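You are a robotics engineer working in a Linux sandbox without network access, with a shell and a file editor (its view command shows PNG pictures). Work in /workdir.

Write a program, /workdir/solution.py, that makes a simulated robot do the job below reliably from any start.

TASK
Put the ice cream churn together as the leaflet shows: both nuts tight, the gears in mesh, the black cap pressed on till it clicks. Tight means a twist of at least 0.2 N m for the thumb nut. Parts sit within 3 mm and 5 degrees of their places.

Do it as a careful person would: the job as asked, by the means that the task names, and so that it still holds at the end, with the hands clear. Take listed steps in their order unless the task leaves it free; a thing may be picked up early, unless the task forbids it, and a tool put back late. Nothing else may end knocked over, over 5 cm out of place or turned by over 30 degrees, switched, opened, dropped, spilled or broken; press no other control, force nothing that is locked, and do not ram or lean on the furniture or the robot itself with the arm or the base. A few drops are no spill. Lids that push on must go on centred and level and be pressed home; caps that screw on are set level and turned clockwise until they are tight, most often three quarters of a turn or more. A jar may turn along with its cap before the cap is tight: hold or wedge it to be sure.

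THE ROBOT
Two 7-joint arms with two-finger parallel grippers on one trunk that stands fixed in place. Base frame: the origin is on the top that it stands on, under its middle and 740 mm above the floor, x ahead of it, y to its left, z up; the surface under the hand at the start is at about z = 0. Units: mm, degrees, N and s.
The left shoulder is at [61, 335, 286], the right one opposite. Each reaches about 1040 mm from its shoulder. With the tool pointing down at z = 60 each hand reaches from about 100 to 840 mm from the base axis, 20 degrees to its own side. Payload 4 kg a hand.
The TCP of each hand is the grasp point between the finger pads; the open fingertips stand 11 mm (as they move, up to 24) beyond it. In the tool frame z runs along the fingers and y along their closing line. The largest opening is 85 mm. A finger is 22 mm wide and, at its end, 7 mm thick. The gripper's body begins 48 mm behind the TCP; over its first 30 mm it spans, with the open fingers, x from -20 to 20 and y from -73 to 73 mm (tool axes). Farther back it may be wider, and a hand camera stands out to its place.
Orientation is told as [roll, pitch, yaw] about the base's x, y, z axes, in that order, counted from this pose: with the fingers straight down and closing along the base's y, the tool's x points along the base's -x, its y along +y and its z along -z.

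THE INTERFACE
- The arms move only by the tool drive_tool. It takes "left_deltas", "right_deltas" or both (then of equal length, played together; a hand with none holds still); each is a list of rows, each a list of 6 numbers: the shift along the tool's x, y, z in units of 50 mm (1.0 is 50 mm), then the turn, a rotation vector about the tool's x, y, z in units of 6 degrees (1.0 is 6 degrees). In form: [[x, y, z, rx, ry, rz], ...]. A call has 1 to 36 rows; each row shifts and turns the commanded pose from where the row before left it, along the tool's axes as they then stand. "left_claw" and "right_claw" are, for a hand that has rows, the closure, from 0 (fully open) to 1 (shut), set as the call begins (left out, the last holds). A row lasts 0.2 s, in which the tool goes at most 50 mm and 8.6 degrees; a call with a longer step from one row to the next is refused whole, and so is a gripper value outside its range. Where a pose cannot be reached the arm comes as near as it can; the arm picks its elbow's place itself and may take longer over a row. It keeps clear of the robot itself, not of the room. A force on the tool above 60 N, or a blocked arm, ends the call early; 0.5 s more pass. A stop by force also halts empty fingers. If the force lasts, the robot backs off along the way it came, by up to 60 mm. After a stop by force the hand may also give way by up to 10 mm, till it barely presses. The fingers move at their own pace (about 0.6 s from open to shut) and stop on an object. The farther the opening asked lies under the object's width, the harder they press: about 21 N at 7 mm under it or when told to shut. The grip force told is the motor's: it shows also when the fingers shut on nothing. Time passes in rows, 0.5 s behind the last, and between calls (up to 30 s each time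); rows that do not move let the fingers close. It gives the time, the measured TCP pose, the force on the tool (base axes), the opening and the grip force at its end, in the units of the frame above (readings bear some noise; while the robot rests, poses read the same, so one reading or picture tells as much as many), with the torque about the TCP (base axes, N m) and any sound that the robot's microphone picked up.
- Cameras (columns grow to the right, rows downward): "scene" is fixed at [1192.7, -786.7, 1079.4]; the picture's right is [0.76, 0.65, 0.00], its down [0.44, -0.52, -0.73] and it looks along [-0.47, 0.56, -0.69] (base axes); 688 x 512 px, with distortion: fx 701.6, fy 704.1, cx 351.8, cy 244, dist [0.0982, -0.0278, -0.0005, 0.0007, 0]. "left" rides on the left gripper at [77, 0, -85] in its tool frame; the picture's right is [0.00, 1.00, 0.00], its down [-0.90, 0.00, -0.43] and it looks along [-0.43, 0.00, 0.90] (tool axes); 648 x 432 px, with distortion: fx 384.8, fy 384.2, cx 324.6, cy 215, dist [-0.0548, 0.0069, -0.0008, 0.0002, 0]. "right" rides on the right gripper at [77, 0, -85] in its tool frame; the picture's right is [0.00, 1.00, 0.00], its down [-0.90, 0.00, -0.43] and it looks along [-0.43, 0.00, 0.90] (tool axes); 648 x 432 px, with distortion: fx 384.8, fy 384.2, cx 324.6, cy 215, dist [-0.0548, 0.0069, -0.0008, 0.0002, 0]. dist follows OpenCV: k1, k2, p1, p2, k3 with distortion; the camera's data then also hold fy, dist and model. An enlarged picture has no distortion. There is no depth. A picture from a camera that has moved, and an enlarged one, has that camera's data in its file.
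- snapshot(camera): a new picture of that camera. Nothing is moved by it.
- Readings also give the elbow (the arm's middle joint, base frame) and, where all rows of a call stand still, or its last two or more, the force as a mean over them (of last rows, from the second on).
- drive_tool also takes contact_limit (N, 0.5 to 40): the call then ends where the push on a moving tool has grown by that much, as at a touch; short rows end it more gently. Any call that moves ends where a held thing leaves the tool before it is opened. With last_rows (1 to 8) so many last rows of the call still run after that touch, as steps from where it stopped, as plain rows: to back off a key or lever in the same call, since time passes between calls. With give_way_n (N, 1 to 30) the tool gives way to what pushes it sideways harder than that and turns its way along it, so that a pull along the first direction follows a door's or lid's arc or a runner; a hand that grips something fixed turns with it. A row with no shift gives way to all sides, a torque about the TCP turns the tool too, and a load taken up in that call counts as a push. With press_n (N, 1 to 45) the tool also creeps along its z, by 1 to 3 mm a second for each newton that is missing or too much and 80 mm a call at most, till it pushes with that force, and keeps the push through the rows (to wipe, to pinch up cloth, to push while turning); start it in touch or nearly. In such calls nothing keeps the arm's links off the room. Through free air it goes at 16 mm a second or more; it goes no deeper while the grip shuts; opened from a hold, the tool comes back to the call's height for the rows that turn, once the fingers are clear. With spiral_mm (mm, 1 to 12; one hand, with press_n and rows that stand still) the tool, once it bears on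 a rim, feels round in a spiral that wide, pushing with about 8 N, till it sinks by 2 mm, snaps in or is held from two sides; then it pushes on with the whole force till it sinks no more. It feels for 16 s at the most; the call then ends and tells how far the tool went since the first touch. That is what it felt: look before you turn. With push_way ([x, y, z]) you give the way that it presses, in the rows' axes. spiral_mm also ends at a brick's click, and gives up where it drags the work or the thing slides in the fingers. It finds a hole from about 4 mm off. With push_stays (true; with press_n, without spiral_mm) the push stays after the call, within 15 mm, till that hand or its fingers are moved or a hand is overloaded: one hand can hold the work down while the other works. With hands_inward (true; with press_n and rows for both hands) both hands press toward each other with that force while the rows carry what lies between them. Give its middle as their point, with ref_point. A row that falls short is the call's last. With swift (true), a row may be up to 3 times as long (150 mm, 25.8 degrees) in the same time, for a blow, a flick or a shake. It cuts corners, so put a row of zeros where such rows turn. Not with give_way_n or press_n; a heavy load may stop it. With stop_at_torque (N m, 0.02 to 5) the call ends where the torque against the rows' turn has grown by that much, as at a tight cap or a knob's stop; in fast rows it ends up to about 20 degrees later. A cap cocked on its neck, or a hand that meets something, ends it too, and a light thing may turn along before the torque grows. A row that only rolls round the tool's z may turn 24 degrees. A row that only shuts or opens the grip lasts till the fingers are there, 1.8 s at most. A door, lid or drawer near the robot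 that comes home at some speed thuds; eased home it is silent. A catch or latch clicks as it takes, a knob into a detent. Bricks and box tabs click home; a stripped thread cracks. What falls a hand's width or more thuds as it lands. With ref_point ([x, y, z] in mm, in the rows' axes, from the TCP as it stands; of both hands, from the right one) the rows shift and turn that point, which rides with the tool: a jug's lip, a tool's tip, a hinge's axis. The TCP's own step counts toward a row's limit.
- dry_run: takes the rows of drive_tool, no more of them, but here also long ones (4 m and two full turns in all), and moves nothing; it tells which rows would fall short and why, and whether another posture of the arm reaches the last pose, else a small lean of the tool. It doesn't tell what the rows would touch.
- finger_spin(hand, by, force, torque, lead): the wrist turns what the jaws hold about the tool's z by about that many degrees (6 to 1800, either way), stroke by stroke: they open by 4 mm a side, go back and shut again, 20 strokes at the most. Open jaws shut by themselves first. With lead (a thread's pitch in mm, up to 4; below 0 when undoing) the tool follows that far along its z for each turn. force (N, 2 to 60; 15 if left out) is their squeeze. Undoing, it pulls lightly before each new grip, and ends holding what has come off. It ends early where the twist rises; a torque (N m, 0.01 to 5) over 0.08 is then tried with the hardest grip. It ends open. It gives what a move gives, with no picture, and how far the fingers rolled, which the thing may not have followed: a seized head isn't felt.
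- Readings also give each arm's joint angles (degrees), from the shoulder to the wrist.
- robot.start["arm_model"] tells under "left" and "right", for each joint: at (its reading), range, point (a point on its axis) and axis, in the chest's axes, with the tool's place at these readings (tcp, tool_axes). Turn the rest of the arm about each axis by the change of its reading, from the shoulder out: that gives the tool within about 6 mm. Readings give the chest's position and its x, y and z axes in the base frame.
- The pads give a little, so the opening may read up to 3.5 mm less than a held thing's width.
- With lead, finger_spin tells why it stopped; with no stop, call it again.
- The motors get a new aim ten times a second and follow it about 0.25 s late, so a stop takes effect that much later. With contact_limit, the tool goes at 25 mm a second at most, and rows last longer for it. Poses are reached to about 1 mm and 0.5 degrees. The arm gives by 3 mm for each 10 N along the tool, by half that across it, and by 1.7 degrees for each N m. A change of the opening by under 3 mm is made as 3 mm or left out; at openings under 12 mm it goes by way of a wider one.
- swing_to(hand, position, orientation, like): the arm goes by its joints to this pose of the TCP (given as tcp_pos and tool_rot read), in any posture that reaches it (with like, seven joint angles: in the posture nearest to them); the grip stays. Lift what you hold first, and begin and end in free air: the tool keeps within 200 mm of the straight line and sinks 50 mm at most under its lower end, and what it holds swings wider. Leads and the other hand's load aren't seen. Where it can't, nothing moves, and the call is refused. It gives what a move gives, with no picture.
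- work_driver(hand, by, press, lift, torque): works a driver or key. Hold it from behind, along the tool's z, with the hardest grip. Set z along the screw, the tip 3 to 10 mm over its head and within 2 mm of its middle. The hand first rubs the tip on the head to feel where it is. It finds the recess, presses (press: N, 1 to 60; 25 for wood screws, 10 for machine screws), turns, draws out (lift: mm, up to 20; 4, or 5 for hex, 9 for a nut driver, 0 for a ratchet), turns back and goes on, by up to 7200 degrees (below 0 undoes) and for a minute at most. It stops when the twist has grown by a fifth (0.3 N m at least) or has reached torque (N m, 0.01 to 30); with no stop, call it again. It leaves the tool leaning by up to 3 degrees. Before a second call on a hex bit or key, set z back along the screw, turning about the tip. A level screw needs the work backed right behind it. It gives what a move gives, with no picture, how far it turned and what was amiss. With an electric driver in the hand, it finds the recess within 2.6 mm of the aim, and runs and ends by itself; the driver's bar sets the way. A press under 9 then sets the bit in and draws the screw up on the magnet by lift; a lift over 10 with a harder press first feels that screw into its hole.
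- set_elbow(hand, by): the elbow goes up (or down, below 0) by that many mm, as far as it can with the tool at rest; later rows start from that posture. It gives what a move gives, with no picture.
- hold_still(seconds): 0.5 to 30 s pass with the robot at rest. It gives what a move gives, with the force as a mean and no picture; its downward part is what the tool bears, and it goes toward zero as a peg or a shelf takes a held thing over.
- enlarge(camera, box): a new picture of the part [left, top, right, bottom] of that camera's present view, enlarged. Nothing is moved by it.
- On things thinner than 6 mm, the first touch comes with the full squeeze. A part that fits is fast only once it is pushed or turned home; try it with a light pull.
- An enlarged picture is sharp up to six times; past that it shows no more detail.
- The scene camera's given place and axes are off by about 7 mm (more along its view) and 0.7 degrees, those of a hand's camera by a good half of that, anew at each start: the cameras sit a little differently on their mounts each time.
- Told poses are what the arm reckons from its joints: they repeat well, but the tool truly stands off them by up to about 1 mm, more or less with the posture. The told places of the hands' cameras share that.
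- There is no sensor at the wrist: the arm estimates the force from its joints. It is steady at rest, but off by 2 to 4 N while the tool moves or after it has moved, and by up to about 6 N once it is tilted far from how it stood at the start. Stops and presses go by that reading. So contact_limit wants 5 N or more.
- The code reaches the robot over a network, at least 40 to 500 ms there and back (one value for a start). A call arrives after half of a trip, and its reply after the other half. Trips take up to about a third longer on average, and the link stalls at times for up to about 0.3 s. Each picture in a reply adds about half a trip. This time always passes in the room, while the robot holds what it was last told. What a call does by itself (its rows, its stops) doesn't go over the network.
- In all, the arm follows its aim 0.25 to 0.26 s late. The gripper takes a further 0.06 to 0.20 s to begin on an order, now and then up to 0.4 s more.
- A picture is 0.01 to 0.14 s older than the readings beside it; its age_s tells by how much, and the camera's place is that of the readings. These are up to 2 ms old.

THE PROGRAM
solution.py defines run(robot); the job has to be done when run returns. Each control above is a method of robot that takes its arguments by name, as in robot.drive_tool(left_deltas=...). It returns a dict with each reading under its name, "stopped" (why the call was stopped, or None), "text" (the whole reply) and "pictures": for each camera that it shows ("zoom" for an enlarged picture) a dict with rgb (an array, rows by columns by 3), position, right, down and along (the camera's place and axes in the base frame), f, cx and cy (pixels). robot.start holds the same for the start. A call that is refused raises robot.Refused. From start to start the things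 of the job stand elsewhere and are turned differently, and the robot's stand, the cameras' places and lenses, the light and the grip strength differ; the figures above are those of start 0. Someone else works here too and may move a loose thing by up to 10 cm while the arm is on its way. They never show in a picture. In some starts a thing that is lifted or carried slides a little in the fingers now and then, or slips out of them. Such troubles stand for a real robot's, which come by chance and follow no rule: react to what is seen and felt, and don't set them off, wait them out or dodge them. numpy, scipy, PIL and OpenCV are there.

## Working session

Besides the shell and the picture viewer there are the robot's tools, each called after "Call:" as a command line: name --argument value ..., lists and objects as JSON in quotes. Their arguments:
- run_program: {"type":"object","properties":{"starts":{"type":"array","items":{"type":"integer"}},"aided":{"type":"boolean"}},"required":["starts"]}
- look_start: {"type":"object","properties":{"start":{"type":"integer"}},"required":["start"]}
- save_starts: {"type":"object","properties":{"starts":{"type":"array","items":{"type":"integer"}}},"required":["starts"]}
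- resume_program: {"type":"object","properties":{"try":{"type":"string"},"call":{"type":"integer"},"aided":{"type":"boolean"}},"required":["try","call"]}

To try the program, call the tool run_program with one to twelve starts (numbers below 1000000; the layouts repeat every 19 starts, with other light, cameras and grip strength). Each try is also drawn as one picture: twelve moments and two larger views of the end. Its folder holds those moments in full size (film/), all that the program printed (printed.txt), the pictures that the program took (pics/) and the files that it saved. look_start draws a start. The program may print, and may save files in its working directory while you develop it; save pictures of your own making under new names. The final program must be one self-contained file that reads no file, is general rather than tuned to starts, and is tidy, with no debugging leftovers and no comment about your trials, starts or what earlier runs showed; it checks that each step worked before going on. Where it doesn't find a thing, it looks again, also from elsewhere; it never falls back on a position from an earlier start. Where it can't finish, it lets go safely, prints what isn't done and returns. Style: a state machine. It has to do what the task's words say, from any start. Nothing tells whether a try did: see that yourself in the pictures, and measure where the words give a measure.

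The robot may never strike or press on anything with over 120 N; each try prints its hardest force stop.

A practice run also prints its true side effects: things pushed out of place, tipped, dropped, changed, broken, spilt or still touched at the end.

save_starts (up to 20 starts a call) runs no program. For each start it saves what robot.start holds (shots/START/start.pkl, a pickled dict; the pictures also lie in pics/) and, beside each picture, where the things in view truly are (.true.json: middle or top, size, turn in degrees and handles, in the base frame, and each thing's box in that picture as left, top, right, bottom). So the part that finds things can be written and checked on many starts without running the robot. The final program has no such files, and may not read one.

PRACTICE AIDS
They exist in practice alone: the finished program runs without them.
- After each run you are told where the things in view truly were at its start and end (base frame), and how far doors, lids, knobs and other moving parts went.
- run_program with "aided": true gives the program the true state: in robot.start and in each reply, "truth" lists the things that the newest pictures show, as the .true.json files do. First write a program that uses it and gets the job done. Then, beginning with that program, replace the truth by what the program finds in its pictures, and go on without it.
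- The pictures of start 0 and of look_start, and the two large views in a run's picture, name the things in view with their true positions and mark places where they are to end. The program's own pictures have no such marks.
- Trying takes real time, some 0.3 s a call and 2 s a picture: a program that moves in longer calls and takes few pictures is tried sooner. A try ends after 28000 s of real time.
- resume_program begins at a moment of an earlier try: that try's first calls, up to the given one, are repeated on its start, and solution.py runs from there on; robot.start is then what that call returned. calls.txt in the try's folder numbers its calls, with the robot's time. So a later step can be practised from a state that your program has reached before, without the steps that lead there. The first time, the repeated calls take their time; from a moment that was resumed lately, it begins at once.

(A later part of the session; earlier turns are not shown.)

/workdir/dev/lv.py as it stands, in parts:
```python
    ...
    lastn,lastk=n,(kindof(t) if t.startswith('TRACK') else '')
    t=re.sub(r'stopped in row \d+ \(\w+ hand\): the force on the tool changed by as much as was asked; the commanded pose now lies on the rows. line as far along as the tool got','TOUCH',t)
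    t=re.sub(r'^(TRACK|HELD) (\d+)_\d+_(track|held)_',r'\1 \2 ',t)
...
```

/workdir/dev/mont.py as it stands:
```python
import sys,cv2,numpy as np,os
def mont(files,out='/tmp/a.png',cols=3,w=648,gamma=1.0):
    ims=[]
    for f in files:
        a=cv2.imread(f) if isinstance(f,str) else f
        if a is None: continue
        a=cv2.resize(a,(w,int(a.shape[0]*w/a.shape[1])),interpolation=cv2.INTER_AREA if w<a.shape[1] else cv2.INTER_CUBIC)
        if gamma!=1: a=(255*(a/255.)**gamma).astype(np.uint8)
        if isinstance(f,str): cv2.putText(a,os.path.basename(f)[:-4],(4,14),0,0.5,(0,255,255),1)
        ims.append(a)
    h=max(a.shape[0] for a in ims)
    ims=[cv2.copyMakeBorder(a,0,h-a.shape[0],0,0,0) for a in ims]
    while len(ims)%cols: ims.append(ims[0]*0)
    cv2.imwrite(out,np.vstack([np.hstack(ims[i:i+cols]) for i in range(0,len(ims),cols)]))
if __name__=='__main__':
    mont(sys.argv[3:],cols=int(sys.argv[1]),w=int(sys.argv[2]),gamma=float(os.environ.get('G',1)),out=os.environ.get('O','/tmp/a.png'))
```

```bash
cd /workdir/dev; sed -i "s/rows. line as far along as the tool got/rows.{0,2} ?line as far along as the tool got/" lv.py; python3 - <<'E'
s=open('/workdir/dev/lv.py').read()
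import re
s=re.sub(r"t=re.sub\(r'stopped in row.*\n","t=re.sub(r'stopped in row .{0,20}: the force on the tool changed.*?(tool got|measured one)','TOUCH',t)\n",s)
open('/workdir/dev/lv.py','w').write(s)
E
python3 lv.py 009:1 95 170 r | cut -c1-230; echo; python3 lv.py 009:11 50 130 r | cut -c1-230
```

```text
99 253s TRACK 024 lid match 0.84 len 404 (682.9 -299.1 10.4 yaw 1.2 tilt 0.1) d=[1.15 -1.35 -0.72] r=[0.04 0.78 1.04]
100 257s {n13 contact_limit: 6.0} [682.7 -298.6 47.3] [-0.1 -0.1 136.0] [-1.0 1.1 0.8] 48.1 
102 260s TROUBLE grasp the fingers didnt close on the lid as they should
103 262s STATE survey lid
107 271s RECOG 025_107_recog_pail [573.33 46.67 76.] match 0.58 len 2073 merit 1177 (549.5 45.3 7.5 yaw 90.1 tilt 0.3)
107 271s RECOG pail [480. -70. 76.] match 0.12 len 501 merit -1783 (465.7 -41.9 6.9 yaw 0.5 tilt 1.5)
107 271s TRACK 026 pail match 0.56 len 1977 (549.6 42.6 9.8 yaw 90.1 tilt 0.0) d=[-0.8 -1.17 -0.29] r=[-0.01 0.02 0.22]
107 271s RECOG 028_107_recog_lid [596.67 -303.33 21.] match 0.75 len 806 merit 641 (602.2 -283.4 7.7 yaw -0.1 tilt 1.9)
107 271s STATE approach plan right lid final from (602.2 -283.4 7.7 yaw -0.1 tilt 1.9) lean 2 grip [0. 0. 37.03] goal (548.0 46.0 125.6 yaw 30.0 tilt 0.0)
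111 281s TRACK 029 lid match 0.85 len 393 (602.2 -282.2 10.2 yaw -0.7 tilt 0.0) d=[0.05 1.13 2.45] r=[1.8 -0.32 -0.65]
112 284s {n12 contact_limit: 6.0} [602.3 -281.7 47.3] [0.3 -0.2 134.8] [-1.3 0.0 0.8] 48.1 
115 288s HELD 030 lid match 0.78 len 304 tool axes d=[-0.55 -0.16 0.09] r=[0.3 0.27 0.87] hold [-0.55 -0.16 37.13]
124 302s HELD 031 lid match 0.80 len 311 tool axes d=[0.07 0.06 -0.01] r=[-0.05 -0. -0.05] hold [-0.48 -0.1 37.12]
124 302s TRACK 032 canister match 0.72 len 963 (550.4 43.1 20.6 yaw 60.4 tilt 0.1) d=[2.34 -2.99 1.3] r=[-0.1 -0.12 -0.]
124 302s TRACK 033 paddle match 0.58 len 801 (550.7 43.0 24.7 yaw 60.4 tilt 0.2) d=[2.24 -2.91 0.18] r=[-0.02 -0.24 0.22]
126 307s {n6 contact_limit: 6.0} [549.9 44.4 221.0] [0.2 -0.2 165.8] [-0.5 -0.4 0.0] 25.5 
127 311s {n15 contact_limit: 6.0} [550.1 44.1 165.8] [0.2 -0.2 165.8] [-1.1 -0.6 1.5] 25.5 TOUCH 
128 313s {n5 press_n: 15.0 } [551.1 44.8 165.6] [0.0 0.0 165.8] [-4.2 -3.2 16.0] 25.5 
132 317s TRACK 034 lid match 0.86 len 391 (550.6 43.9 128.5 yaw 29.6 tilt 0.1) d=[0.23 0.9 2.91] r=[-0.03 -0.04 -0.43]
136 323s RECOG 037_136_recog_lid [550.57 43.96 142.] match 0.77 len 814 merit 666 (550.6 43.9 128.8 yaw -0.8 tilt 0.3)
136 323s TROUBLE verify the lid isnt home
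137 325s STATE approach plan left lid final from (550.6 43.9 128.8 yaw -0.8 tilt 0.3) lean 0 grip [0. 0. 37.03] goal (550.4 43.1 125.6 yaw 0.0 tilt 0.0)
142 337s TRACK 038 lid match 0.81 len 366 (549.3 45.8 129.7 yaw -0.6 tilt 0.0) d=[-1.27 1.84 0.86] r=[-0.22 0.11 0.18]
143 341s {n12 contact_limit: 6.0} [550.4 45.3 166.5] [0.2 0.0 -165.7] [0.6 0.8 -0.1] 48.1 
146 344s HELD 039 lid match 0.83 len 330 tool axes d=[-0.19 -0.06 0.55] r=[0.02 0.12 -0.28] hold [-0.19 -0.06 37.59]
155 356s HELD 040 lid match 0.82 len 327 tool axes d=[-0.05 0.01 0.03] r=[-0. -0.04 0.02] hold [-0.24 -0.06 37.62]
155 356s TRACK 041 canister match 0.74 len 1169 (549.0 44.9 21.4 yaw 60.4 tilt 0.1) d=[-1.38 1.87 0.83] r=[-0.07 0.1 -0.01]
155 356s TRACK 042 paddle match 0.62 len 424 (548.6 43.3 25.1 yaw 60.1 tilt 0.5) d=[-2.13 0.38 0.43] r=[-0.47 0.33 -0.31]
157 361s {n6 contact_limit: 6.0} [550.6 44.7 220.8] [-0.1 -0.3 -165.1] [-0.7 1.0 -0.4] 25.5 
158 365s {n16 contact_limit: 6.0} [550.2 44.5 166.6] [0.0 -0.3 -165.1] [-0.7 1.2 1.4] 25.5 TOUCH 
159 366s {n5 press_n: 15.0 } [550.5 44.4 166.5] [0.0 -0.2 -165.1] [-4.8 3.6 15.1] 25.5 
163 371s TRACK 043 lid match 0.85 len 391 (549.0 44.7 129.7 yaw 0.3 tilt 0.0) d=[0.07 -0.26 4.14] r=[0. -0.04 0.17]
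167 377s RECOG lid [549.05 44.66 143.27] match 0.10 len 106 merit -457 (537.8 45.4 133.1 yaw 0.8 tilt 9.1)
167 377s TROUBLE verify the lid isnt home
168 379s DEV STOP
168 379s END

55 155s TRACK 011 canister match 0.71 len 641 (509.9 -420.6 10.5 yaw 2.0 tilt 0.1) d=[0.7 -0.74 0.] r=[0.08 -0.06 -1.14]
56 159s {n13 contact_limit: 6.0} [470.6 -421.2 128.8] [-0.3 -0.3 92.0] [0.4 2.2 0.3] 26.2 
59 162s HELD 012 canister match 0.83 len 436 tool axes d=[-0.01 0.36 -0.39] r=[-0.37 0.15 0.44] hold [-0.01 -39.24 118.02]
67 176s HELD 013 canister match 0.79 len 412 tool axes d=[0.25 0.18 0.07] r=[-0.08 0.11 0.17] hold [0.24 -39.06 118.09]
67 176s TRACK 014 pail match 0.72 len 3023 (499.5 -56.0 10.3 yaw 90.1 tilt 0.0) d=[0.47 -1.22 -0.57] r=[0.04 0.01 0.05]
69 184s {n24 contact_limit: 6.0} [472.2 -82.7 138.8] [-0.4 -0.6 135.5] [0.9 1.7 -2.7] 4.6 TOUCH 
73 188s TRACK 015 canister match 0.83 len 554 (499.2 -55.3 20.6 yaw 45.1 tilt 0.1) d=[-0.31 0.64 0.29] r=[-0.06 -0.03 0.18]
73 188s STATE approach plan left paddle final from (443.6 210.7 12.0 yaw 90.2 tilt 0.4) lean 0 grip [0. 0. 167.43] goal (499.2 -55.3 25.3 yaw 60.0 tilt 0.0)
78 199s TRACK 018 paddle match 0.63 len 584 (444.5 210.8 12.0 yaw 90.1 tilt 0.2) d=[0.89 0.08 0.05] r=[0.11 -0.59 -0.1]
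79 203s {n13 contact_limit: 6.0} [444.8 210.2 179.2] [-0.2 -0.1 -179.8] [-0.9 -2.6 0.1] 27.7 
82 206s HELD 019 paddle match 0.64 len 570 tool axes d=[0.55 0.19 0.29] r=[-0.11 0.24 -0.37] hold [0.55 0.19 167.72]
89 218s HELD 020 paddle match 0.65 len 612 tool axes d=[-0.27 0.04 -0.3] r=[-0.18 -0.25 -0.03] hold [0.28 0.23 167.42]
89 218s TRACK 021 canister match 0.71 len 1470 (499.0 -53.2 21.0 yaw 45.1 tilt 0.0) d=[-0.2 2.08 0.38] r=[0.08 0.04 -0.01]
91 226s {n27 contact_limit: 6.0} [499.2 -54.2 193.2] [-0.3 0.3 149.5] [-1.2 -0.9 7.0] 5.7 
95 231s TRACK 022 paddle match 0.27 len 254 (498.4 -53.2 24.7 yaw 59.7 tilt 0.1) d=[-0.54 0.03 -0.57] r=[0.11 0.06 -0.3]
99 236s RECOG 025_99_recog_paddle [497.93 -53.09 116.68] match 0.42 len 508 merit 85 (488.8 -56.2 25.1 yaw 60.1 tilt 4.5)
99 236s TROUBLE verify the paddle isnt home
100 238s STATE approach plan left paddle final from (488.8 -56.2 25.1 yaw 60.1 tilt 4.5) lean 5 grip [0. 0. 167.43] goal (499.0 -53.2 25.3 yaw 60.0 tilt 0.0)
104 243s TRACK 026 paddle match 0.40 len 353 (488.0 -51.1 25.1 yaw 60.5 tilt 3.9) d=[-0.8 5.17 0.01] r=[2.78 0.3 0.27]
105 246s {n12 contact_limit: 6.0} [500.2 -52.3 192.2] [1.9 -3.4 150.4] [-1.5 -0.9 -0.7] 27.4 
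108 250s HELD 027 paddle match 0.59 len 569 tool axes d=[10.61 0.19 -2.36] r=[-0.2 5.98 0.32] hold [10.61 0.19 165.06]
115 259s HELD 028 paddle match 0.61 len 592 tool axes d=[-0.05 -0.19 0.51] r=[-0.04 0.2 -0.14] hold [10.56 -0. 165.57]
115 259s TRACK 029 canister match 0.72 len 1519 (498.4 -54.0 21.0 yaw 45.1 tilt 0.0) d=[-0.58 -0.8 0.01] r=[-0. 0.01 -0.]
117 268s {n27 contact_limit: 6.0} [505.6 -58.3 198.9] [-0.5 -5.9 150.4] [-1.9 -1.6 1.6] 5.7 TOUCH 
118 285s {n5 press_n: 8.0  spiral_mm: 3.0} [505.6 -61.2 197.8] [-0.6 -5.7 149.7] [-0.6 1.1 3.3] 5.7 {the left tool went since the first touch: [0.1 -2.9 -1.0]}
120 287s {n6 contact_limit: 6.0} [504.8 -57.9 197.7] [-0.1 -6.5 150.4] [-1.5 0.3 0.5] 5.7 TOUCH 
121 305s {n5 press_n: 8.0  spiral_mm: 3.0} [504.9 -61.1 196.7] [-0.5 -6.3 149.6] [1.3 -0.6 8.8] 5.7 {the left tool went since the first touch: [0.0 -2.9 -0.9]}
122 306s TROUBLE insert the paddle stays 5 mm above its seat
124 309s HELD 030 paddle match 0.65 len 652 tool axes d=[0.47 -0.11 7.09] r=[0.02 0.52 -0.77] hold [11.03 -0.11 172.66]
124 309s TROUBLE carry no clear way for the left arm
126 312s HELD 031 paddle match 0.63 len 632 tool axes d=[-0. 0.46 0.28] r=[-0.2 0.05 0.13] hold [11.02 0.35 172.94]
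126 312s TROUBLE carry no clear way for the left arm
128 313s HELD 032 paddle match 0.62 len 621 tool axes d=[-0.07 0.15 0.1] r=[-0.08 -0.01 -0.05] hold [10.96 0.5 173.04]
128 313s TROUBLE carry no clear way for the left arm
128 313s DEV STOP
128 313s END
```

```bash
cd /workdir/dev; python3 lv.py 009:2 120 190 r | cut -c1-230; echo; python3 lv.py 009:9 120 200 | cut -c1-230
```

```text
123 317s TRACK 029 lid match 0.88 len 410 (550.5 46.3 129.0 yaw 30.3 tilt 0.1) d=[0.62 0.71 -0.17] r=[0.06 -0.02 0.19]
123 317s STATE approach plan left bridge final from (579.1 199.2 20.0 yaw -0.1 tilt 0.3) lean 15 grip [2.71 21. 15.12] goal (550.8 46.4 161.2 yaw 89.8 tilt 0.0)
128 330s TRACK 032 bridge match 0.78 len 585 (579.3 199.1 21.0 yaw -0.0 tilt 0.7) d=[0.18 -0.06 1.04] r=[-1.06 -0.23 0.1]
129 334s {n12 contact_limit: 6.0} [582.2 220.9 35.5] [1.1 -14.8 179.6] [2.2 0.1 -0.9] 85.2 
132 338s HELD 033 bridge match 0.83 len 504 tool axes d=[-0.47 -0.15 0.3] r=[0.86 -0.2 -0.38] hold [0.82 20.85 15.6]
141 355s HELD 034 bridge match 0.80 len 484 tool axes d=[0.08 0.09 0.31] r=[0.17 0.19 -0.15] hold [0.9 20.94 15.91]
141 355s TRACK 035 pail match 0.71 len 2195 (549.1 43.8 11.0 yaw 90.0 tilt 0.2) d=[-1.7 -2.6 -0.14] r=[-0. 0.18 0.16]
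141 355s TRACK 036 paddle match 0.74 len 162 (549.6 44.0 25.6 yaw 57.9 tilt 0.1) d=[0.79 0.37 0.49] r=[0.1 0.01 -2.49]
143 362s {n6 contact_limit: 6.0} [528.0 47.3 199.2] [1.0 -15.0 -90.5] [0.6 -0.4 -2.2] 70.0 
144 364s {n9 contact_limit: 6.0} [527.7 48.4 175.4] [1.1 -14.9 -90.5] [-0.9 -0.2 1.5] 70.0 
148 369s TRACK 037 bridge match 0.79 len 551 (549.1 44.0 160.7 yaw 89.9 tilt 0.2) d=[-0.04 0.2 -0.3] r=[0.19 0.01 -0.1]
148 369s STATE approach plan left thumb nut final from (721.8 350.9 11.2 yaw 21.8 tilt 0.4) lean 0 grip [0. 0. 28.09] goal (549.1 -44.2 171.0 yaw -15.0 tilt 0.0)
153 379s TRACK 040 thumbnut match 0.97 len 133 (721.6 350.7 11.1 yaw 21.8 tilt 0.1) d=[-0.18 -0.17 -0.14] r=[-0.28 -0.07 0.03]
154 383s {n12 contact_limit: 6.0} [721.9 351.5 38.9] [0.1 -0.1 -83.3] [1.1 0.0 1.0] 47.2 
157 386s HELD 041 thumbnut match 0.98 len 107 tool axes d=[-0.18 0.11 0.1] r=[-0.96 -0.16 0.34] hold [-0.18 0.11 28.19]
164 403s HELD 042 thumbnut match 0.95 len 103 tool axes d=[-0.02 0.07 0.02] r=[-0.27 -0.02 0.09] hold [-0.21 0.18 28.21]
164 403s TRACK 043 pail match 0.75 len 2999 (548.9 44.6 11.1 yaw 89.9 tilt 0.2) d=[-0.21 0.72 0.08] r=[0.07 0.19 -0.04]
166 408s {n7 contact_limit: 6.0} [549.0 -43.7 205.1] [-1.3 0.3 -119.4] [0.1 0.4 0.9] 24.0 TOUCH 
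167 457s finger_spin {hand: left by: 720 force: 15 torque: 0.3 lead: 1.0} [549.5 -43.7 203.2] [2.0 -0.4 60.3] [1.1 -0.3 1.5] 37.6 {fingers rolled: 720.0 strokes: 5}
168 457s TRACK 044 thumbnut match 0.99 len 109 (549.3 -44.2 175.4 yaw 7.6 tilt 0.0) d=[0.5 -0.74 0.42] r=[0.02 -0. 22.68]
169 517s finger_spin {hand: left by: 720 force: 15 torque: 0.3 lead: 1.0} [549.3 -43.9 201.9] [1.8 -0.5 60.2] [1.2 -1.0 -0.2] 37.6 {fingers rolled: 720.0 strokes: 6}
170 517s TRACK 045 thumbnut match 0.97 len 65 (549.1 -43.9 172.9 yaw -22.5 tilt 0.0) d=[0.28 -0.48 -0.77] r=[-0.01 0.02 -7.4]
174 522s TRACK 046 thumbnut match 0.98 len 140 (549.1 -44.5 173.7 yaw 157.8 tilt 0.1) d=[0.27 -1.09 2.58] r=[0.05 0.02 -6.99]
174 522s STATE approach plan left thumb nut final from (671.3 60.1 11.1 yaw -14.3 tilt 0.2) lean 0 grip [0. 0. 30.09] goal (549.0 132.6 171.1 yaw -15.1 tilt 0.0)
178 532s TRACK 049 thumbnut match 0.91 len 124 (671.5 60.1 11.1 yaw -14.1 tilt 0.1) d=[0.19 0.06 0.03] r=[-0.07 0. 0.14]
179 536s {n12 contact_limit: 6.0} [671.7 60.7 41.5] [0.0 0.2 -179.0] [0.5 0.6 1.6] 47.5 
181 539s TROUBLE grasp the fingers didnt close on the thumb nut as they should
182 542s STATE survey thumb nut
186 552s RECOG 050_186_recog_pail [596.67 46.67 76.] match 0.59 len 2529 merit 1485 (548.9 43.3 11.4 yaw 89.4 tilt 0.3)
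186 552s RECOG pail [456.67 70. 76.] match 0.11 len 436 merit -1677 (504.0 35.3 11.3 yaw 42.1 tilt 3.0)
186 552s TRACK 051 pail match 0.59 len 2467 (549.1 43.4 11.2 yaw 89.4 tilt 0.1) d=[0.22 -1.19 0.14] r=[-0.04 0.05 -0.49]
190 562s RECOG 053_190_recog_thumbnut [682. 121. 20.] match 0.86 len 253 merit 228 (681.1 122.0 11.1 yaw -9.2 tilt 0.7)
190 562s RECOG small gear [682. 121. 20.] match 0.10 len 61 merit -264 (679.6 135.9 14.9 yaw 20.3 tilt 97.8)
190 562s STATE approach plan left thumb nut final from (681.1 122.0 11.1 yaw -9.2 tilt 0.7) lean 1 grip [0. 0. 28.09] goal (550.0 131.4 171.3 yaw -15.6 tilt 0.0)

127 329s HELD 027 lid match 0.78 len 289 tool axes d=[0.13 0.01 -0.07] r=[-0.02 0.08 -0.11] hold [-0.22 -0.02 36.86]
127 329s TRACK 028 canister match 0.80 len 1058 (524.7 33.2 20.6 yaw 35.8 tilt 0.0) d=[-1.55 0.2 -0.97] r=[-0.01 -0.06 -0.01]
127 329s TRACK 029 paddle match 0.58 len 748 (524.8 32.7 25.8 yaw 15.3 tilt 0.3) d=[-1.16 0.97 -0.46] r=[0.32 -0.33 -0.13]
129 334s {n6 contact_limit: 6.0} [526.3 32.7 222.3] [-0.3 -0.2 162.7] [0.6 -1.2 -0.4] 24.4 
130 338s {n15 contact_limit: 6.0} [526.2 33.0 166.0] [-0.3 0.0 162.7] [0.6 -1.7 1.2] 24.4 
131 340s {n5 press_n: 15.0 } [526.2 33.1 165.8] [-0.2 0.1 162.8] [-0.7 -3.7 14.7] 24.4 
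135 344s TRACK 030 lid match 0.79 len 366 (524.7 33.5 128.6 yaw 29.5 tilt 0.0) d=[-0.04 0.29 -0.54] r=[-0.02 -0.01 -0.31]
135 344s STATE approach plan left bridge final from (657.4 120.3 22.1 yaw -45.0 tilt 4.7) lean 5 grip [0. 21. 15.47] goal (526.8 32.4 161.2 yaw 51.4 tilt 0.0)
140 358s TRACK 033 bridge match 0.71 len 591 (657.6 121.0 21.3 yaw -44.8 tilt 2.1) d=[0.16 0.64 -0.83] r=[1.26 -2.53 0.24]
141 362s {n12 contact_limit: 6.0} [671.6 136.2 35.7] [2.4 0.2 135.1] [0.3 0.8 0.0] 85.1 
144 366s HELD 034 bridge match 0.67 len 425 tool axes d=[0.09 -0.15 1.18] r=[1.37 -0.07 0.07] hold [0.09 20.85 16.65]
153 380s HELD 035 bridge match 0.75 len 483 tool axes d=[-0.05 -0.06 -0.] r=[1.52 0.22 -0.11] hold [0.04 20.79 16.65]
153 380s TRACK 036 pail match 0.54 len 1994 (527.1 32.4 11.2 yaw 50.7 tilt 0.1) d=[0.27 -0.02 -0.01] r=[0.05 0.05 -0.68]
153 380s TRACK 037 paddle match 0.68 len 134 (526.6 32.6 25.6 yaw 10.3 tilt 0.1) d=[1.65 -0.85 -0.15] r=[0.02 0.11 -4.34]
155 387s {n6 contact_limit: 6.0} [510.0 45.9 199.2] [2.9 -0.1 -129.2] [-1.7 1.0 -1.6] 70.3 
156 388s {n9 contact_limit: 6.0} [509.4 45.6 193.8] [3.0 0.1 -129.1] [0.0 0.6 -2.0] 70.3 TOUCH 
157 405s {n5 press_n: 8.0  spiral_mm: 3.0} [508.1 47.6 193.1] [3.9 -0.2 -129.0] [-0.2 0.0 4.4] 70.0 {the left tool went since the first touch: [-1.8 2.4 -0.6]}
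159 408s {n8 contact_limit: 6.0} [510.0 47.9 193.1] [3.0 -0.1 -128.4] [-1.5 -0.1 -2.4] 70.0 TOUCH 
160 425s {n5 press_n: 8.0  spiral_mm: 3.0} [508.5 44.5 193.2] [3.3 -0.1 -129.5] [0.5 -0.3 4.5] 70.0 {the left tool went since the first touch: [-2.1 -2.0 -0.1]}
162 428s {n8 contact_limit: 6.0} [510.2 46.4 193.1] [2.9 -0.1 -129.9] [-1.7 1.4 -3.0] 70.0 TOUCH 
163 445s {n5 press_n: 8.0  spiral_mm: 3.0} [508.9 48.3 192.7] [3.4 -0.2 -130.0] [-3.8 -0.7 5.1] 70.0 {the left tool went since the first touch: [-1.6 2.0 -0.3]}
165 447s {n8 contact_limit: 6.0} [510.0 47.5 193.0] [2.7 -0.1 -127.5] [-1.5 1.8 -0.7] 70.0 TOUCH 
166 456s {n5 press_n: 8.0  spiral_mm: 3.0} [511.9 42.7 184.3] [4.1 1.8 -126.1] [-1.3 -1.2 -1.3] 70.0 stopped in row 5 (left hand): it sank and bears again or is held from two sides {the left tool went since the first touch: [1.0 -
168 459s {n7 contact_limit: 6.0} [512.7 43.1 188.2] [3.4 0.8 -127.7] [-0.9 1.2 -3.6] 70.0 TOUCH 
169 469s {n5 press_n: 8.0  spiral_mm: 3.0} [514.2 39.8 173.8] [6.5 5.8 -125.7] [-0.4 0.5 -2.0] 70.0 stopped in row 5 (left hand): it sank and bears again or is held from two sides {the left tool went since the first touch: [1.0 -2
173 473s TRACK 038 bridge match 0.53 len 411 (527.1 33.4 160.6 yaw 59.9 tilt 0.1) d=[0.02 0.98 -0.56] r=[-0.07 -0.01 5.59]
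173 473s STATE approach plan left thumb nut final from (592.4 253.3 12.0 yaw -1.4 tilt 0.7) lean 1 grip [0. 0. 28.09] goal (582.8 100.5 171.2 yaw -24.3 tilt 0.0)
177 480s TRACK 041 thumbnut match 0.93 len 127 (592.6 253.4 12.0 yaw -1.5 tilt 0.4) d=[0.28 0.1 -0.09] r=[0.24 -0.18 -0.12]
178 484s {n13 contact_limit: 6.0} [592.1 253.9 39.5] [0.0 -0.7 -136.5] [0.5 1.4 -1.1] 47.3 
181 487s HELD 042 thumbnut match 0.98 len 107 tool axes d=[-0.24 -0.03 0.55] r=[0.09 0.06 -0.25] hold [-0.24 -0.03 28.64]
188 498s HELD 043 thumbnut match 0.90 len 98 tool axes d=[0.17 -0.03 -0.14] r=[0.06 0.29 -0.22] hold [-0.06 -0.06 28.5]
188 498s TRACK 044 pail match 0.53 len 1710 (524.5 31.9 11.3 yaw 49.1 tilt 0.0) d=[-2.63 -0.51 0.16] r=[-0.03 0.03 -1.63]
190 504s {n7 contact_limit: 6.0} [581.4 98.3 202.6] [0.1 -0.4 -161.9] [-1.4 1.4 -0.3] 24.9 TOUCH 
191 552s finger_spin {hand: left by: 720 force: 15 torque: 0.3 lead: 1.0} [582.6 102.6 210.1] [-0.8 0.3 17.8] [0.0 1.4 -0.4] 38.1 {fingers rolled: 720.0 strokes: 5}
192 552s TRACK 045 thumbnut match 0.11 len 8 (582.1 98.5 180.7 yaw -23.0 tilt 0.0) d=[-0.03 0.06 -0.95] r=[-0. -0. 2.91]
196 557s TRACK 046 thumbnut match 0.11 len 15 (581.8 98.3 171.9 yaw 152.0 tilt 0.0) d=[-0.26 -0.13 0.62] r=[0. 0. -1.27]
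200 564s TROUBLE verify the thumb nut isnt home
```

```bash
cd /workdir/dev; python3 lv.py 009:8 135 215 | cut -c1-230; echo; python3 lv.py 009:14 160 240 | cut -c1-230
```

```text
135 323s {n12 contact_limit: 6.0} [581.4 220.8 35.4] [0.8 0.3 179.8] [2.3 -1.6 0.5] 84.6 
138 326s HELD 033 bridge match 0.70 len 415 tool axes d=[0.05 -0.13 -0.18] r=[0. -0.41 -0.14] hold [-2.45 20.87 15.29]
147 338s HELD 034 bridge match 0.76 len 451 tool axes d=[0.1 -0.04 0.12] r=[0.95 0.04 -0.01] hold [-2.35 20.84 15.42]
147 338s TRACK 035 pail match 0.71 len 2090 (549.8 45.7 10.8 yaw 90.1 tilt 0.1) d=[0.71 0.2 -0.05] r=[0.09 -0.02 0.11]
147 338s TRACK 036 paddle match 0.68 len 117 (550.9 45.8 25.9 yaw 55.3 tilt 0.2) d=[0.47 -0.53 -0.86] r=[0.11 -0.14 -4.84]
149 344s {n6 contact_limit: 6.0} [528.8 47.2 198.8] [0.9 0.5 -90.1] [3.5 -1.6 -0.7] 69.8 
150 346s {n9 contact_limit: 6.0} [527.9 47.1 175.6] [0.9 0.5 -90.1] [1.7 -1.7 -1.0] 69.8 TOUCH 
154 350s TRACK 037 bridge match 0.75 len 565 (549.2 45.4 160.3 yaw 90.1 tilt 0.1) d=[-0.55 -0.29 -0.45] r=[0.08 0.01 0.05]
154 350s STATE approach plan left thumb nut final from (546.7 359.6 11.4 yaw 3.3 tilt 0.2) lean 0 grip [0. 0. 28.09] goal (549.6 133.7 170.8 yaw -14.9 tilt 0.0)
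158 357s TRACK 040 thumbnut match 0.91 len 124 (546.8 359.3 11.2 yaw 3.2 tilt 0.1) d=[0.14 -0.33 -0.23] r=[0.14 0.11 -0.05]
159 361s {n13 contact_limit: 6.0} [547.3 358.2 39.9] [0.0 0.2 -71.6] [2.5 -0.9 2.8] 47.2 
162 364s HELD 041 thumbnut match 0.93 len 126 tool axes d=[0.37 0.01 0.74] r=[-0.14 -0.26 0.18] hold [0.37 0.01 28.83]
169 375s HELD 042 thumbnut match 0.93 len 126 tool axes d=[0.01 0. 0.01] r=[-0.03 0.01 0.03] hold [0.38 0.01 28.84]
169 375s TRACK 043 pail match 0.66 len 2121 (549.6 45.5 11.0 yaw 90.1 tilt 0.1) d=[-0.13 -0.14 0.2] r=[0.01 0.08 0.02]
171 380s {n7 contact_limit: 6.0} [549.9 132.7 205.8] [-0.3 0.1 -89.8] [2.0 -3.1 0.0] 26.1 TOUCH 
172 429s finger_spin {hand: left by: 720 force: 15 torque: 0.3 lead: 1.0} [550.0 133.1 204.9] [0.3 -0.1 90.3] [2.0 -1.6 -0.1] 39.4 {fingers rolled: 720.0 strokes: 5}
173 429s TRACK 044 thumbnut match 0.84 len 34 (550.0 133.6 175.5 yaw -13.8 tilt 0.0) d=[0.51 0.09 -0.6] r=[0. 0. 1.13]
177 433s TRACK 045 thumbnut match 0.17 len 23 (549.7 133.7 171.3 yaw 167.1 tilt 0.0) d=[0.23 0.22 0.35] r=[0. 0.01 1.89]
181 438s TROUBLE verify the thumb nut isnt home
182 442s STATE approach plan left thumb nut final from (549.8 130.0 173.4 yaw -13.6 tilt 13.6) lean 14 grip [0. 0. 28.09] goal (549.8 -42.5 171.0 yaw -44.9 tilt 0.0)
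186 447s TRACK 049 thumbnut match 0.46 len 62 (549.9 132.5 173.5 yaw -14.0 tilt 13.1) d=[0.05 2.46 0.12] r=[0.51 0.27 -0.34]
187 450s {n12 contact_limit: 6.0} [549.7 139.3 200.7] [0.7 13.3 91.1] [1.7 -1.3 0.1] 47.2 
189 453s {n6} [550.0 138.3 236.1] [0.4 13.2 90.9] [1.4 -2.6 -0.1] 0.0 stopped in row 6 (left hand): the held thing left the tool 
189 453s TROUBLE grasp the thumb nut slipped out of the fingers
190 454s STATE survey thumb nut
195 462s TRACK 051 pail match 0.56 len 2311 (549.0 55.0 10.9 yaw 90.7 tilt 0.0) d=[-0.64 9.53 -0.08] r=[0.02 0.03 0.55]

162 436s TRACK 033 lid match 0.91 len 366 (463.1 30.9 128.6 yaw 30.2 tilt 0.1) d=[-0.09 -0.09 -0.14] r=[-0.09 -0.09 0.07]
162 436s STATE approach plan right bridge final from (375.9 163.3 19.7 yaw 45.1 tilt 1.1) lean 1 grip [0. 21. 12.47] goal (463.9 31.3 160.7 yaw 130.3 tilt 0.0)
166 443s TRACK 036 bridge match 0.73 len 602 (374.6 161.8 20.2 yaw 45.1 tilt 0.1) d=[-1.29 -1.53 0.53] r=[-1.01 -0.54 -0.01]
167 447s {n13 contact_limit: 6.0} [359.9 177.2 32.8] [-0.1 0.2 -134.8] [-0.8 -0.3 1.1] 84.8 
170 451s HELD 037 bridge match 0.70 len 415 tool axes d=[-0.37 -0.18 0.07] r=[-0.25 -0.26 0.11] hold [-0.37 20.82 12.54]
179 466s HELD 038 bridge match 0.81 len 482 tool axes d=[0.02 0. -0.06] r=[0.11 -0.13 0.01] hold [-0.35 20.83 12.48]
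179 466s TRACK 039 pail match 0.55 len 1679 (463.6 30.9 10.6 yaw 130.0 tilt 0.1) d=[-0.22 -0.45 -0.08] r=[-0.03 -0.1 -0.29]
179 466s TRACK 040 paddle match 0.72 len 120 (463.4 31.5 24.8 yaw 110.7 tilt 0.1) d=[0.53 1.06 0.47] r=[0.12 0.05 5.9]
181 472s {n6 contact_limit: 6.0} [447.1 18.6 195.7] [-0.4 0.4 -49.7] [-0.9 0.8 -0.8] 69.9 
182 473s {n8 contact_limit: 6.0} [447.0 18.1 191.3] [-0.1 0.4 -49.7] [-1.0 0.5 -1.7] 69.9 TOUCH 
183 490s {n5 press_n: 8.0  spiral_mm: 3.0} [446.8 15.6 190.7] [0.4 0.2 -49.3] [0.8 -1.8 6.9] 69.9 {the right tool went since the first touch: [-1.1 -3.1 -0.4]}
185 493s {n8 contact_limit: 6.0} [445.0 16.7 191.1] [-0.6 0.2 -49.2] [-0.2 0.2 -1.2] 69.9 TOUCH 
186 510s {n5 press_n: 8.0  spiral_mm: 3.0} [444.1 15.8 187.2] [-0.5 -0.2 -48.3] [0.0 -1.0 3.3] 69.9 {the right tool went since the first touch: [-2.7 -2.0 -3.6]}
188 513s {n8 contact_limit: 6.0} [442.6 17.4 188.6] [-0.5 0.8 -50.1] [-0.3 0.8 -1.8] 69.9 TOUCH 
189 524s {n5 press_n: 8.0  spiral_mm: 3.0} [446.7 20.3 171.7] [1.4 3.7 -46.9] [-1.3 -0.4 -0.5] 69.9 stopped in row 5 (right hand): it sank and bears again or is held from two sides {the right tool went since the first touch: [3.2 
193 528s TRACK 041 bridge match 0.60 len 451 (465.5 30.9 160.5 yaw 133.3 tilt 0.1) d=[1.82 -0.03 -0.09] r=[-0.09 0.03 0.28]
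193 528s STATE approach plan right thumb nut final from (238.6 105.0 11.0 yaw 10.7 tilt 0.9) lean 1 grip [0. 0. 28.09] goal (407.0 98.3 170.6 yaw -5.0 tilt 0.0)
197 535s TRACK 044 thumbnut match 0.94 len 129 (238.9 103.9 11.1 yaw 10.4 tilt 0.3) d=[0.25 -1.07 0.05] r=[-0.69 -0.72 -0.27]
198 539s {n13 contact_limit: 6.0} [238.6 104.8 40.0] [0.2 -0.3 -34.4] [-0.8 0.5 1.7] 47.2 
201 542s HELD 045 thumbnut match 0.99 len 104 tool axes d=[0.01 -0.08 0.28] r=[0.25 0.28 -9.07] hold [0.01 -0.08 28.37]
208 554s HELD 046 thumbnut match 0.96 len 101 tool axes d=[-0.01 0. 0.03] r=[-0.01 0.02 -0.26] hold [0. -0.07 28.4]
208 554s TRACK 047 pail match 0.54 len 1923 (463.1 33.6 10.7 yaw 129.8 tilt 0.2) d=[-0.49 2.69 0.1] r=[-0.07 -0.2 -0.21]
210 559s {n7 contact_limit: 6.0} [406.8 102.8 207.5] [0.1 -0.3 -59.9] [-0.8 0.3 1.7] 24.0 TOUCH 
211 564s {n5 press_n: 8.0  spiral_mm: 3.0} [410.6 103.1 202.2] [0.2 -0.3 -59.9] [0.4 0.6 2.1] 24.0 stopped in row 5 (right hand): it sank and bears again or is held from two sides {the right tool went since the first touch: [4.0 0
212 615s finger_spin {hand: right by: 720 force: 15 torque: 0.3 lead: 1.0} [411.1 97.9 209.4] [-0.2 0.1 -140.5] [0.3 -0.2 0.7] 0.0 the grip shut on nothing {fingers rolled: 620.0 strokes: 4}
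 ... , 695.0]
213 615s TRACK 048 thumbnut match 0.12 len 5 (406.7 101.1 182.5 yaw 16.1 tilt 0.0) d=[-0.02 -0.01 1.52] r=[0. -0. 21.22]
217 620s TRACK 049 thumbnut match 0.12 len 18 (406.6 101.8 171.1 yaw -88.9 tilt 0.0) d=[-0.2 0.69 0.36] r=[-0. 0. -2.84]
221 625s TROUBLE verify the thumb nut isnt home
222 630s STATE approach plan right thumb nut final from (417.6 97.6 170.8 yaw 5.0 tilt 0.6) lean 1 grip [0. 0. 28.09] goal (406.8 101.2 170.7 yaw 9.8 tilt 0.0)
226 635s TRACK 053 thumbnut match 0.89 len 122 (417.3 97.6 170.7 yaw 4.8 tilt 0.2) d=[-0.31 -0.01 -0.06] r=[-0.18 0.41 -0.13]
227 639s {n12 contact_limit: 6.0} [417.8 97.7 199.6] [0.3 -0.1 -130.1] [0.2 0.8 1.0] 46.7 
230 642s HELD 054 thumbnut match 0.42 len 46 tool axes d=[9.85 -0.42 -17.84] r=[1.43 40.85 -3.26] hold [9. 2.17 12.32]
230 642s TROUBLE carry no clear way for the right arm
231 642s HELD 055 thumbnut match 0.52 len 60 tool axes d=[4.71 -0.29 -4.11] r=[0.15 7.26 -1.57] hold [13.71 1.88 8.21]
231 642s TROUBLE carry no clear way for the right arm
233 645s HELD 056 thumbnut match 0.58 len 65 tool axes d=[-9.4 -0.18 7.71] r=[0.01 -1.72 0.1] hold [4.31 1.7 15.92]
233 645s TROUBLE carry no clear way for the right arm
235 647s HELD 057 thumbnut match 0.60 len 66 tool axes d=[0.18 -0.05 -0.16] r=[0.02 0.87 -0.02] hold [4.49 1.65 15.77]
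235 647s TROUBLE carry no clear way for the right arm
235 647s DEV STOP
235 647s END
```

```bash
cd /workdir/dev; python3 lv.py 009:7 95 150 a | cut -c1-200; echo; python3 lv.py 009:15 0 20 aj | cut -c1-250
```

```text
95 236s TRACK 021 paddle match 0.48 len 446 (548.9 94.4 24.8 yaw 60.4 tilt 0.1) d=[0.33 0.05 -0.95] r=[-0.04 0.1 0.4]
95 236s STATE choose paddle
95 236s STATE approach plan right lid final from (718.9 -294.6 6.9 yaw 2.2 tilt 11.8) lean 4 grip [-3.67 3.67 38.35] goal (548.6 94.3 128.7 yaw 45.0 tilt 0.0)
96 243s {n19} [402.0 562.3 378.2] [0.4 -0.1 -90.3] [-1.5 -1.8 -1.3] 84.9 
97 246s {n12 claw 0.44} [653.4 -349.3 171.9] [-1.8 2.4 127.3] [-1.9 0.2 -1.9] 48.1 
99 249s {n8} [716.5 -297.4 90.4] [-1.5 3.3 135.9] [-0.6 1.0 0.4] 48.1 
100 249s TRACK 024 lid match 0.94 len 367 (719.2 -291.5 7.8 yaw 5.0 tilt 12.6) d=[0.31 3.1 0.89] r=[-0.01 1.28 2.81]
100 249s STATE grasp lid
101 252s {n12 contact_limit: 6.0} [720.3 -294.9 47.2] [-0.7 2.6 139.3] [0.9 1.5 -0.3] 48.1 
102 254s {n1 claw 1.0} [720.4 -294.9 47.6] [-0.8 2.6 139.3] [1.0 1.4 -0.1] 23.9 
103 256s {n6} [720.6 -294.8 82.8] [-0.7 2.6 139.3] [0.6 1.6 -2.4] 23.9 
103 256s STATE carry lid
104 256s HELD 025 lid match 0.89 len 320 tool axes d=[-0.05 -0.08 0.97] r=[0.1 -0.15 -0.83] hold [-4.97 -0.08 39.36]
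105 262s {n25} [542.6 94.7 245.2] [0.1 15.3 178.8] [-0.6 1.3 -1.1] 23.9 
105 262s STATE align lid
106 266s {n9} [468.1 20.2 250.0] [0.1 15.3 178.8] [0.5 1.9 -1.5] 23.9 
109 269s {n12} [471.7 93.8 250.4] [-0.3 15.0 179.3] [-0.5 1.0 -2.9] 23.9 
112 271s {n7} [541.9 94.6 245.7] [-0.2 15.6 179.4] [-1.3 0.8 -2.0] 23.9 
113 271s HELD 026 lid match 0.92 len 350 tool axes d=[-1.24 0.02 5.86] r=[-0.05 2.3 0.65] hold [-6.2 -0.06 45.22]
113 271s TRACK 027 canister match 0.82 len 1138 (550.0 96.1 20.5 yaw 15.0 tilt 0.1) d=[1.43 1.76 -1.6] r=[0.07 -0.1 0.]
113 271s TRACK 028 paddle match 0.66 len 774 (549.7 95.9 24.3 yaw 60.3 tilt 0.3) d=[0.72 1.55 -0.44] r=[-0.01 0.21 -0.12]
113 271s STATE insert lid
114 275s {n2} [545.8 95.0 242.3] [0.1 12.5 179.5] [-0.6 1.4 -2.3] 23.9 
115 277s {n6 contact_limit: 6.0} [545.5 95.3 229.3] [0.0 12.7 179.5] [-1.8 1.1 -1.8] 23.9 
116 280s {n15 contact_limit: 6.0} [545.8 95.7 174.4] [0.0 12.8 179.5] [-0.5 2.2 2.7] 23.9 
116 280s STATE press_home lid
117 282s {n5 press_n: 15.0 } [546.0 95.9 174.3] [-0.2 13.1 179.5] [-3.1 -0.3 14.0] 23.9 
117 282s STATE let_go lid
118 283s {n1 claw 0.59} [545.9 95.6 174.2] [-0.2 13.1 179.5] [-0.5 1.6 -0.7] 35.2 
119 285s {n6} [538.7 95.7 195.1] [0.1 12.8 179.5] [-0.6 1.0 -2.8] 35.2 
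119 285s STATE verify lid
120 287s {n1 claw 0.0} [538.7 95.6 194.8] [0.1 12.8 179.5] [-0.6 1.1 -2.8] 84.9 
121 287s TRACK 029 lid match 0.92 len 401 (550.5 96.0 129.1 yaw 44.6 tilt 0.1) d=[0.51 -0.04 0.42] r=[-0.03 0.08 -0.16]
121 287s STATE choose lid
121 287s STATE approach plan left bridge final from (579.2 248.7 20.8 yaw -0.0 tilt 0.3) lean 0 grip [2.5 21. 15.47] goal (550.0 95.7 160.7 yaw 90.0 tilt 0.0)
122 293s {n19} [399.7 -560.8 379.2] [-0.1 0.0 90.0] [-0.6 1.4 0.0] 84.9 
123 297s {n15 claw 0.0} [581.3 270.0 169.3] [0.4 -0.1 -179.9] [-3.9 -1.3 -0.3] 84.9 
125 299s {n6} [581.9 271.1 79.9] [0.0 0.2 -179.9] [-2.5 -0.2 1.1] 84.9 
126 299s TRACK 032 bridge match 0.79 len 663 (579.5 248.3 21.4 yaw 0.1 tilt 1.1) d=[0.24 -0.39 0.59] r=[-0.83 -0.11 0.09]
126 299s STATE grasp bridge
127 303s {n12 contact_limit: 6.0} [582.0 270.1 35.7] [1.0 0.0 179.7] [-1.1 -1.9 1.3] 84.9 
128 305s {n1 claw 1.0} [582.2 270.4 36.3] [1.1 0.0 179.7] [-1.9 -2.4 0.9] 69.9 
129 307s {n6} [582.5 270.1 70.9] [1.0 0.0 179.7] [-1.8 -1.2 -2.7] 69.9 
129 307s STATE carry bridge
130 307s HELD 033 bridge match 0.69 len 427 tool axes d=[-0.07 -0.18 0.06] r=[0.64 -0.04 -0.15] hold [-2.57 20.82 15.54]
131 309s {n22} [582.7 271.0 160.1] [1.1 0.0 179.7] [-2.1 -1.0 -2.0] 16.1 stopped in row 5 (left hand): the held thing left the tool 
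131 309s TROUBLE carry the left arm was stopped: stopped in row 5 (left hand): the held thing left the tool
131 309s STATE recover bridge
131 309s STATE carry bridge
132 309s HELD 034 bridge match 0.19 len 78 tool axes d=[-6.83 0.02 -13.61] r=[-0.05 23.05 0.36] hold [-9.4 20.84 1.93]
133 314s {n19} [529.7 100.0 221.0] [0.9 0.1 -90.3] [-3.7 -0.5 -0.1] 0.0 
133 314s TROUBLE carry the bridge slipped out of the fingers
133 314s STATE recover bridge
134 316s {n8} [529.1 100.0 261.5] [1.0 0.0 -90.3] [-3.1 -1.0 -1.0] 0.0 
134 316s STATE choose bridge
134 316s STATE survey bridge
135 324s {n36 claw 1.0} [539.9 61.8 377.2] [-0.3 -0.1 7.6] [-2.4 0.4 -1.7] 0.0 
136 326s {n3 claw 1.0} [540.1 59.9 380.5] [-0.3 -0.1 0.2] [-1.7 0.7 -2.3] 0.0 
138 328s {n6 claw 1.0} [419.5 61.1 380.0] [0.1 0.1 -0.2] [0.4 -1.3 -1.2] 0.0 
139 328s RECOG 035_139_recog_pail [550. 140. 76.] match 0.57 len 3075 merit 1664 (549.9 93.9 11.2 yaw 90.2 tilt 0.4)
139 328s RECOG pail [550. 0. 76.] match 0.09 len 488 merit -2305 (544.1 44.3 11.9 yaw 60.1 tilt 1.2)
139 328s TRACK 036 pail match 0.56 len 3059 (549.5 93.8 11.1 yaw 90.1 tilt 0.1) d=[-0.53 -1.96 0.39] r=[0.04 -0.07 0.12]
139 328s RECOG 038_139_recog_bridge [568.67 252. 26.] match 0.68 len 1218 merit 872 (578.5 247.9 20.8 yaw -0.0 tilt 0.7)
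139 328s STATE choose bridge
139 328s STATE approach plan left bridge final from (578.5 247.9 20.8 yaw -0.0 tilt 0.7) lean 1 grip [2.5 21. 15.47] goal (549.4 93.7 161.2 yaw 90.1 tilt 0.0)
140 341s {n28 claw 0.0} [581.9 268.8 170.9] [-0.6 0.0 -179.9] [-2.1 -0.9 0.1] 84.9 
142 344s {n7} [582.6 268.9 81.6] [-0.5 0.1 -179.9] [-0.6 -1.7 1.7] 84.9 
143 344s TRACK 039 bridge match 0.83 len 701 (578.7 247.6 21.6 yaw 0.1 tilt 1.2) d=[0.28 -0.28 0.76] r=[-1.83 -0.14 0.11]
143 344s STATE grasp bridge
144 348s {n13 contact_limit: 6.0} [581.5 269.7 35.9] [0.9 0.3 179.9] [-0.9 -1.3 1.4] 84.9 
145 350s {n1 claw 1.0} [581.8 269.7 36.0] [0.9 0.3 180.0] [-1.1 -0.1 3.6] 69.9 
146 352s {n6} [581.5 269.4 71.0] [0.7 0.4 179.9] [-2.0 -0.5 -5.5] 69.9 
146 352s STATE carry bridge
147 352s HELD 040 bridge match 0.70 len 429 tool axes d=[-0.26 -0.16 0.01] r=[0.42 -0.35 -0.03] hold [-2.76 20.84 15.48]
148 354s {n22} [580.7 269.8 143.0] [0.9 0.4 180.0] [0.7 -0.1 -0.1] 0.0 stopped in row 4 (left hand): the held thing left the tool 
148 354s TROUBLE carry the bridge slipped out of the fingers
148 354s STATE recover bridge
149 355s {n2} [581.0 269.6 144.4] [0.9 0.5 179.9] [-0.1 -0.3 -0.6] 0.0 
149 355s STATE choose bridge
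149 355s DEV STOP
149 355s END

0 0s STATE get_ready
1 1s {n2} [357.4 -117.6 386.8] [-0.1 0.1 0.0] [0.9 0.2 -1.0] 85.2 j [88.9 140.6] 
2 2s {n2} [408.3 652.8 380.1] [0.0 0.0 0.0] [0.4 1.3 -1.8] 85.2 j [93.2 -130.5] 
3 10s {n36} [397.2 -536.6 380.2] [0.0 -0.1 104.5] [2.7 0.2 -0.4] 85.2 j [88.6 -40.3] 
4 11s {n4} [399.2 -560.6 380.1] [0.1 0.0 89.8] [-0.3 1.1 -1.2] 85.2 j [89.2 -51.1] 
4 11s STATE survey
4 11s TROUBLE survey no clear way for the left arm
4 11s STATE recover
5 13s {n2} [408.4 652.9 381.2] [0.0 0.0 0.0] [0.3 0.8 -2.2] 85.2 j [93.4 -130.5] 
5 13s STATE choose
5 13s STATE survey
5 13s TROUBLE survey no clear way for the left arm
5 13s STATE recover
6 14s {n2} [408.1 652.7 382.1] [0.0 0.0 0.0] [-0.2 0.8 -1.5] 85.2 j [93.6 -130.5] 
6 14s STATE choose
6 14s STATE survey
6 14s TROUBLE survey no clear way for the left arm
6 14s STATE recover
7 15s {n2} [408.2 652.9 382.8] [0.0 0.0 0.0] [-0.2 0.4 -1.9] 85.2 j [93.7 -130.5] 
7 15s STATE choose
7 15s DEV STOP
7 15s END
```

```bash
cd /workdir/runs; python3 ../dev/mont.py 3 648 009_start11/ov_022* 009_start7/ov_021* 009_start8/ov_045* 009_start8/ov_049* 009_start9/ov_038* 009_start14/ov_041*; cp /tmp/a.png /tmp/b.png; python3 ../dev/mont.py 1 1296 009_start11/ov_025* 009_start8/ov_048*
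```

```text
(no output)
```

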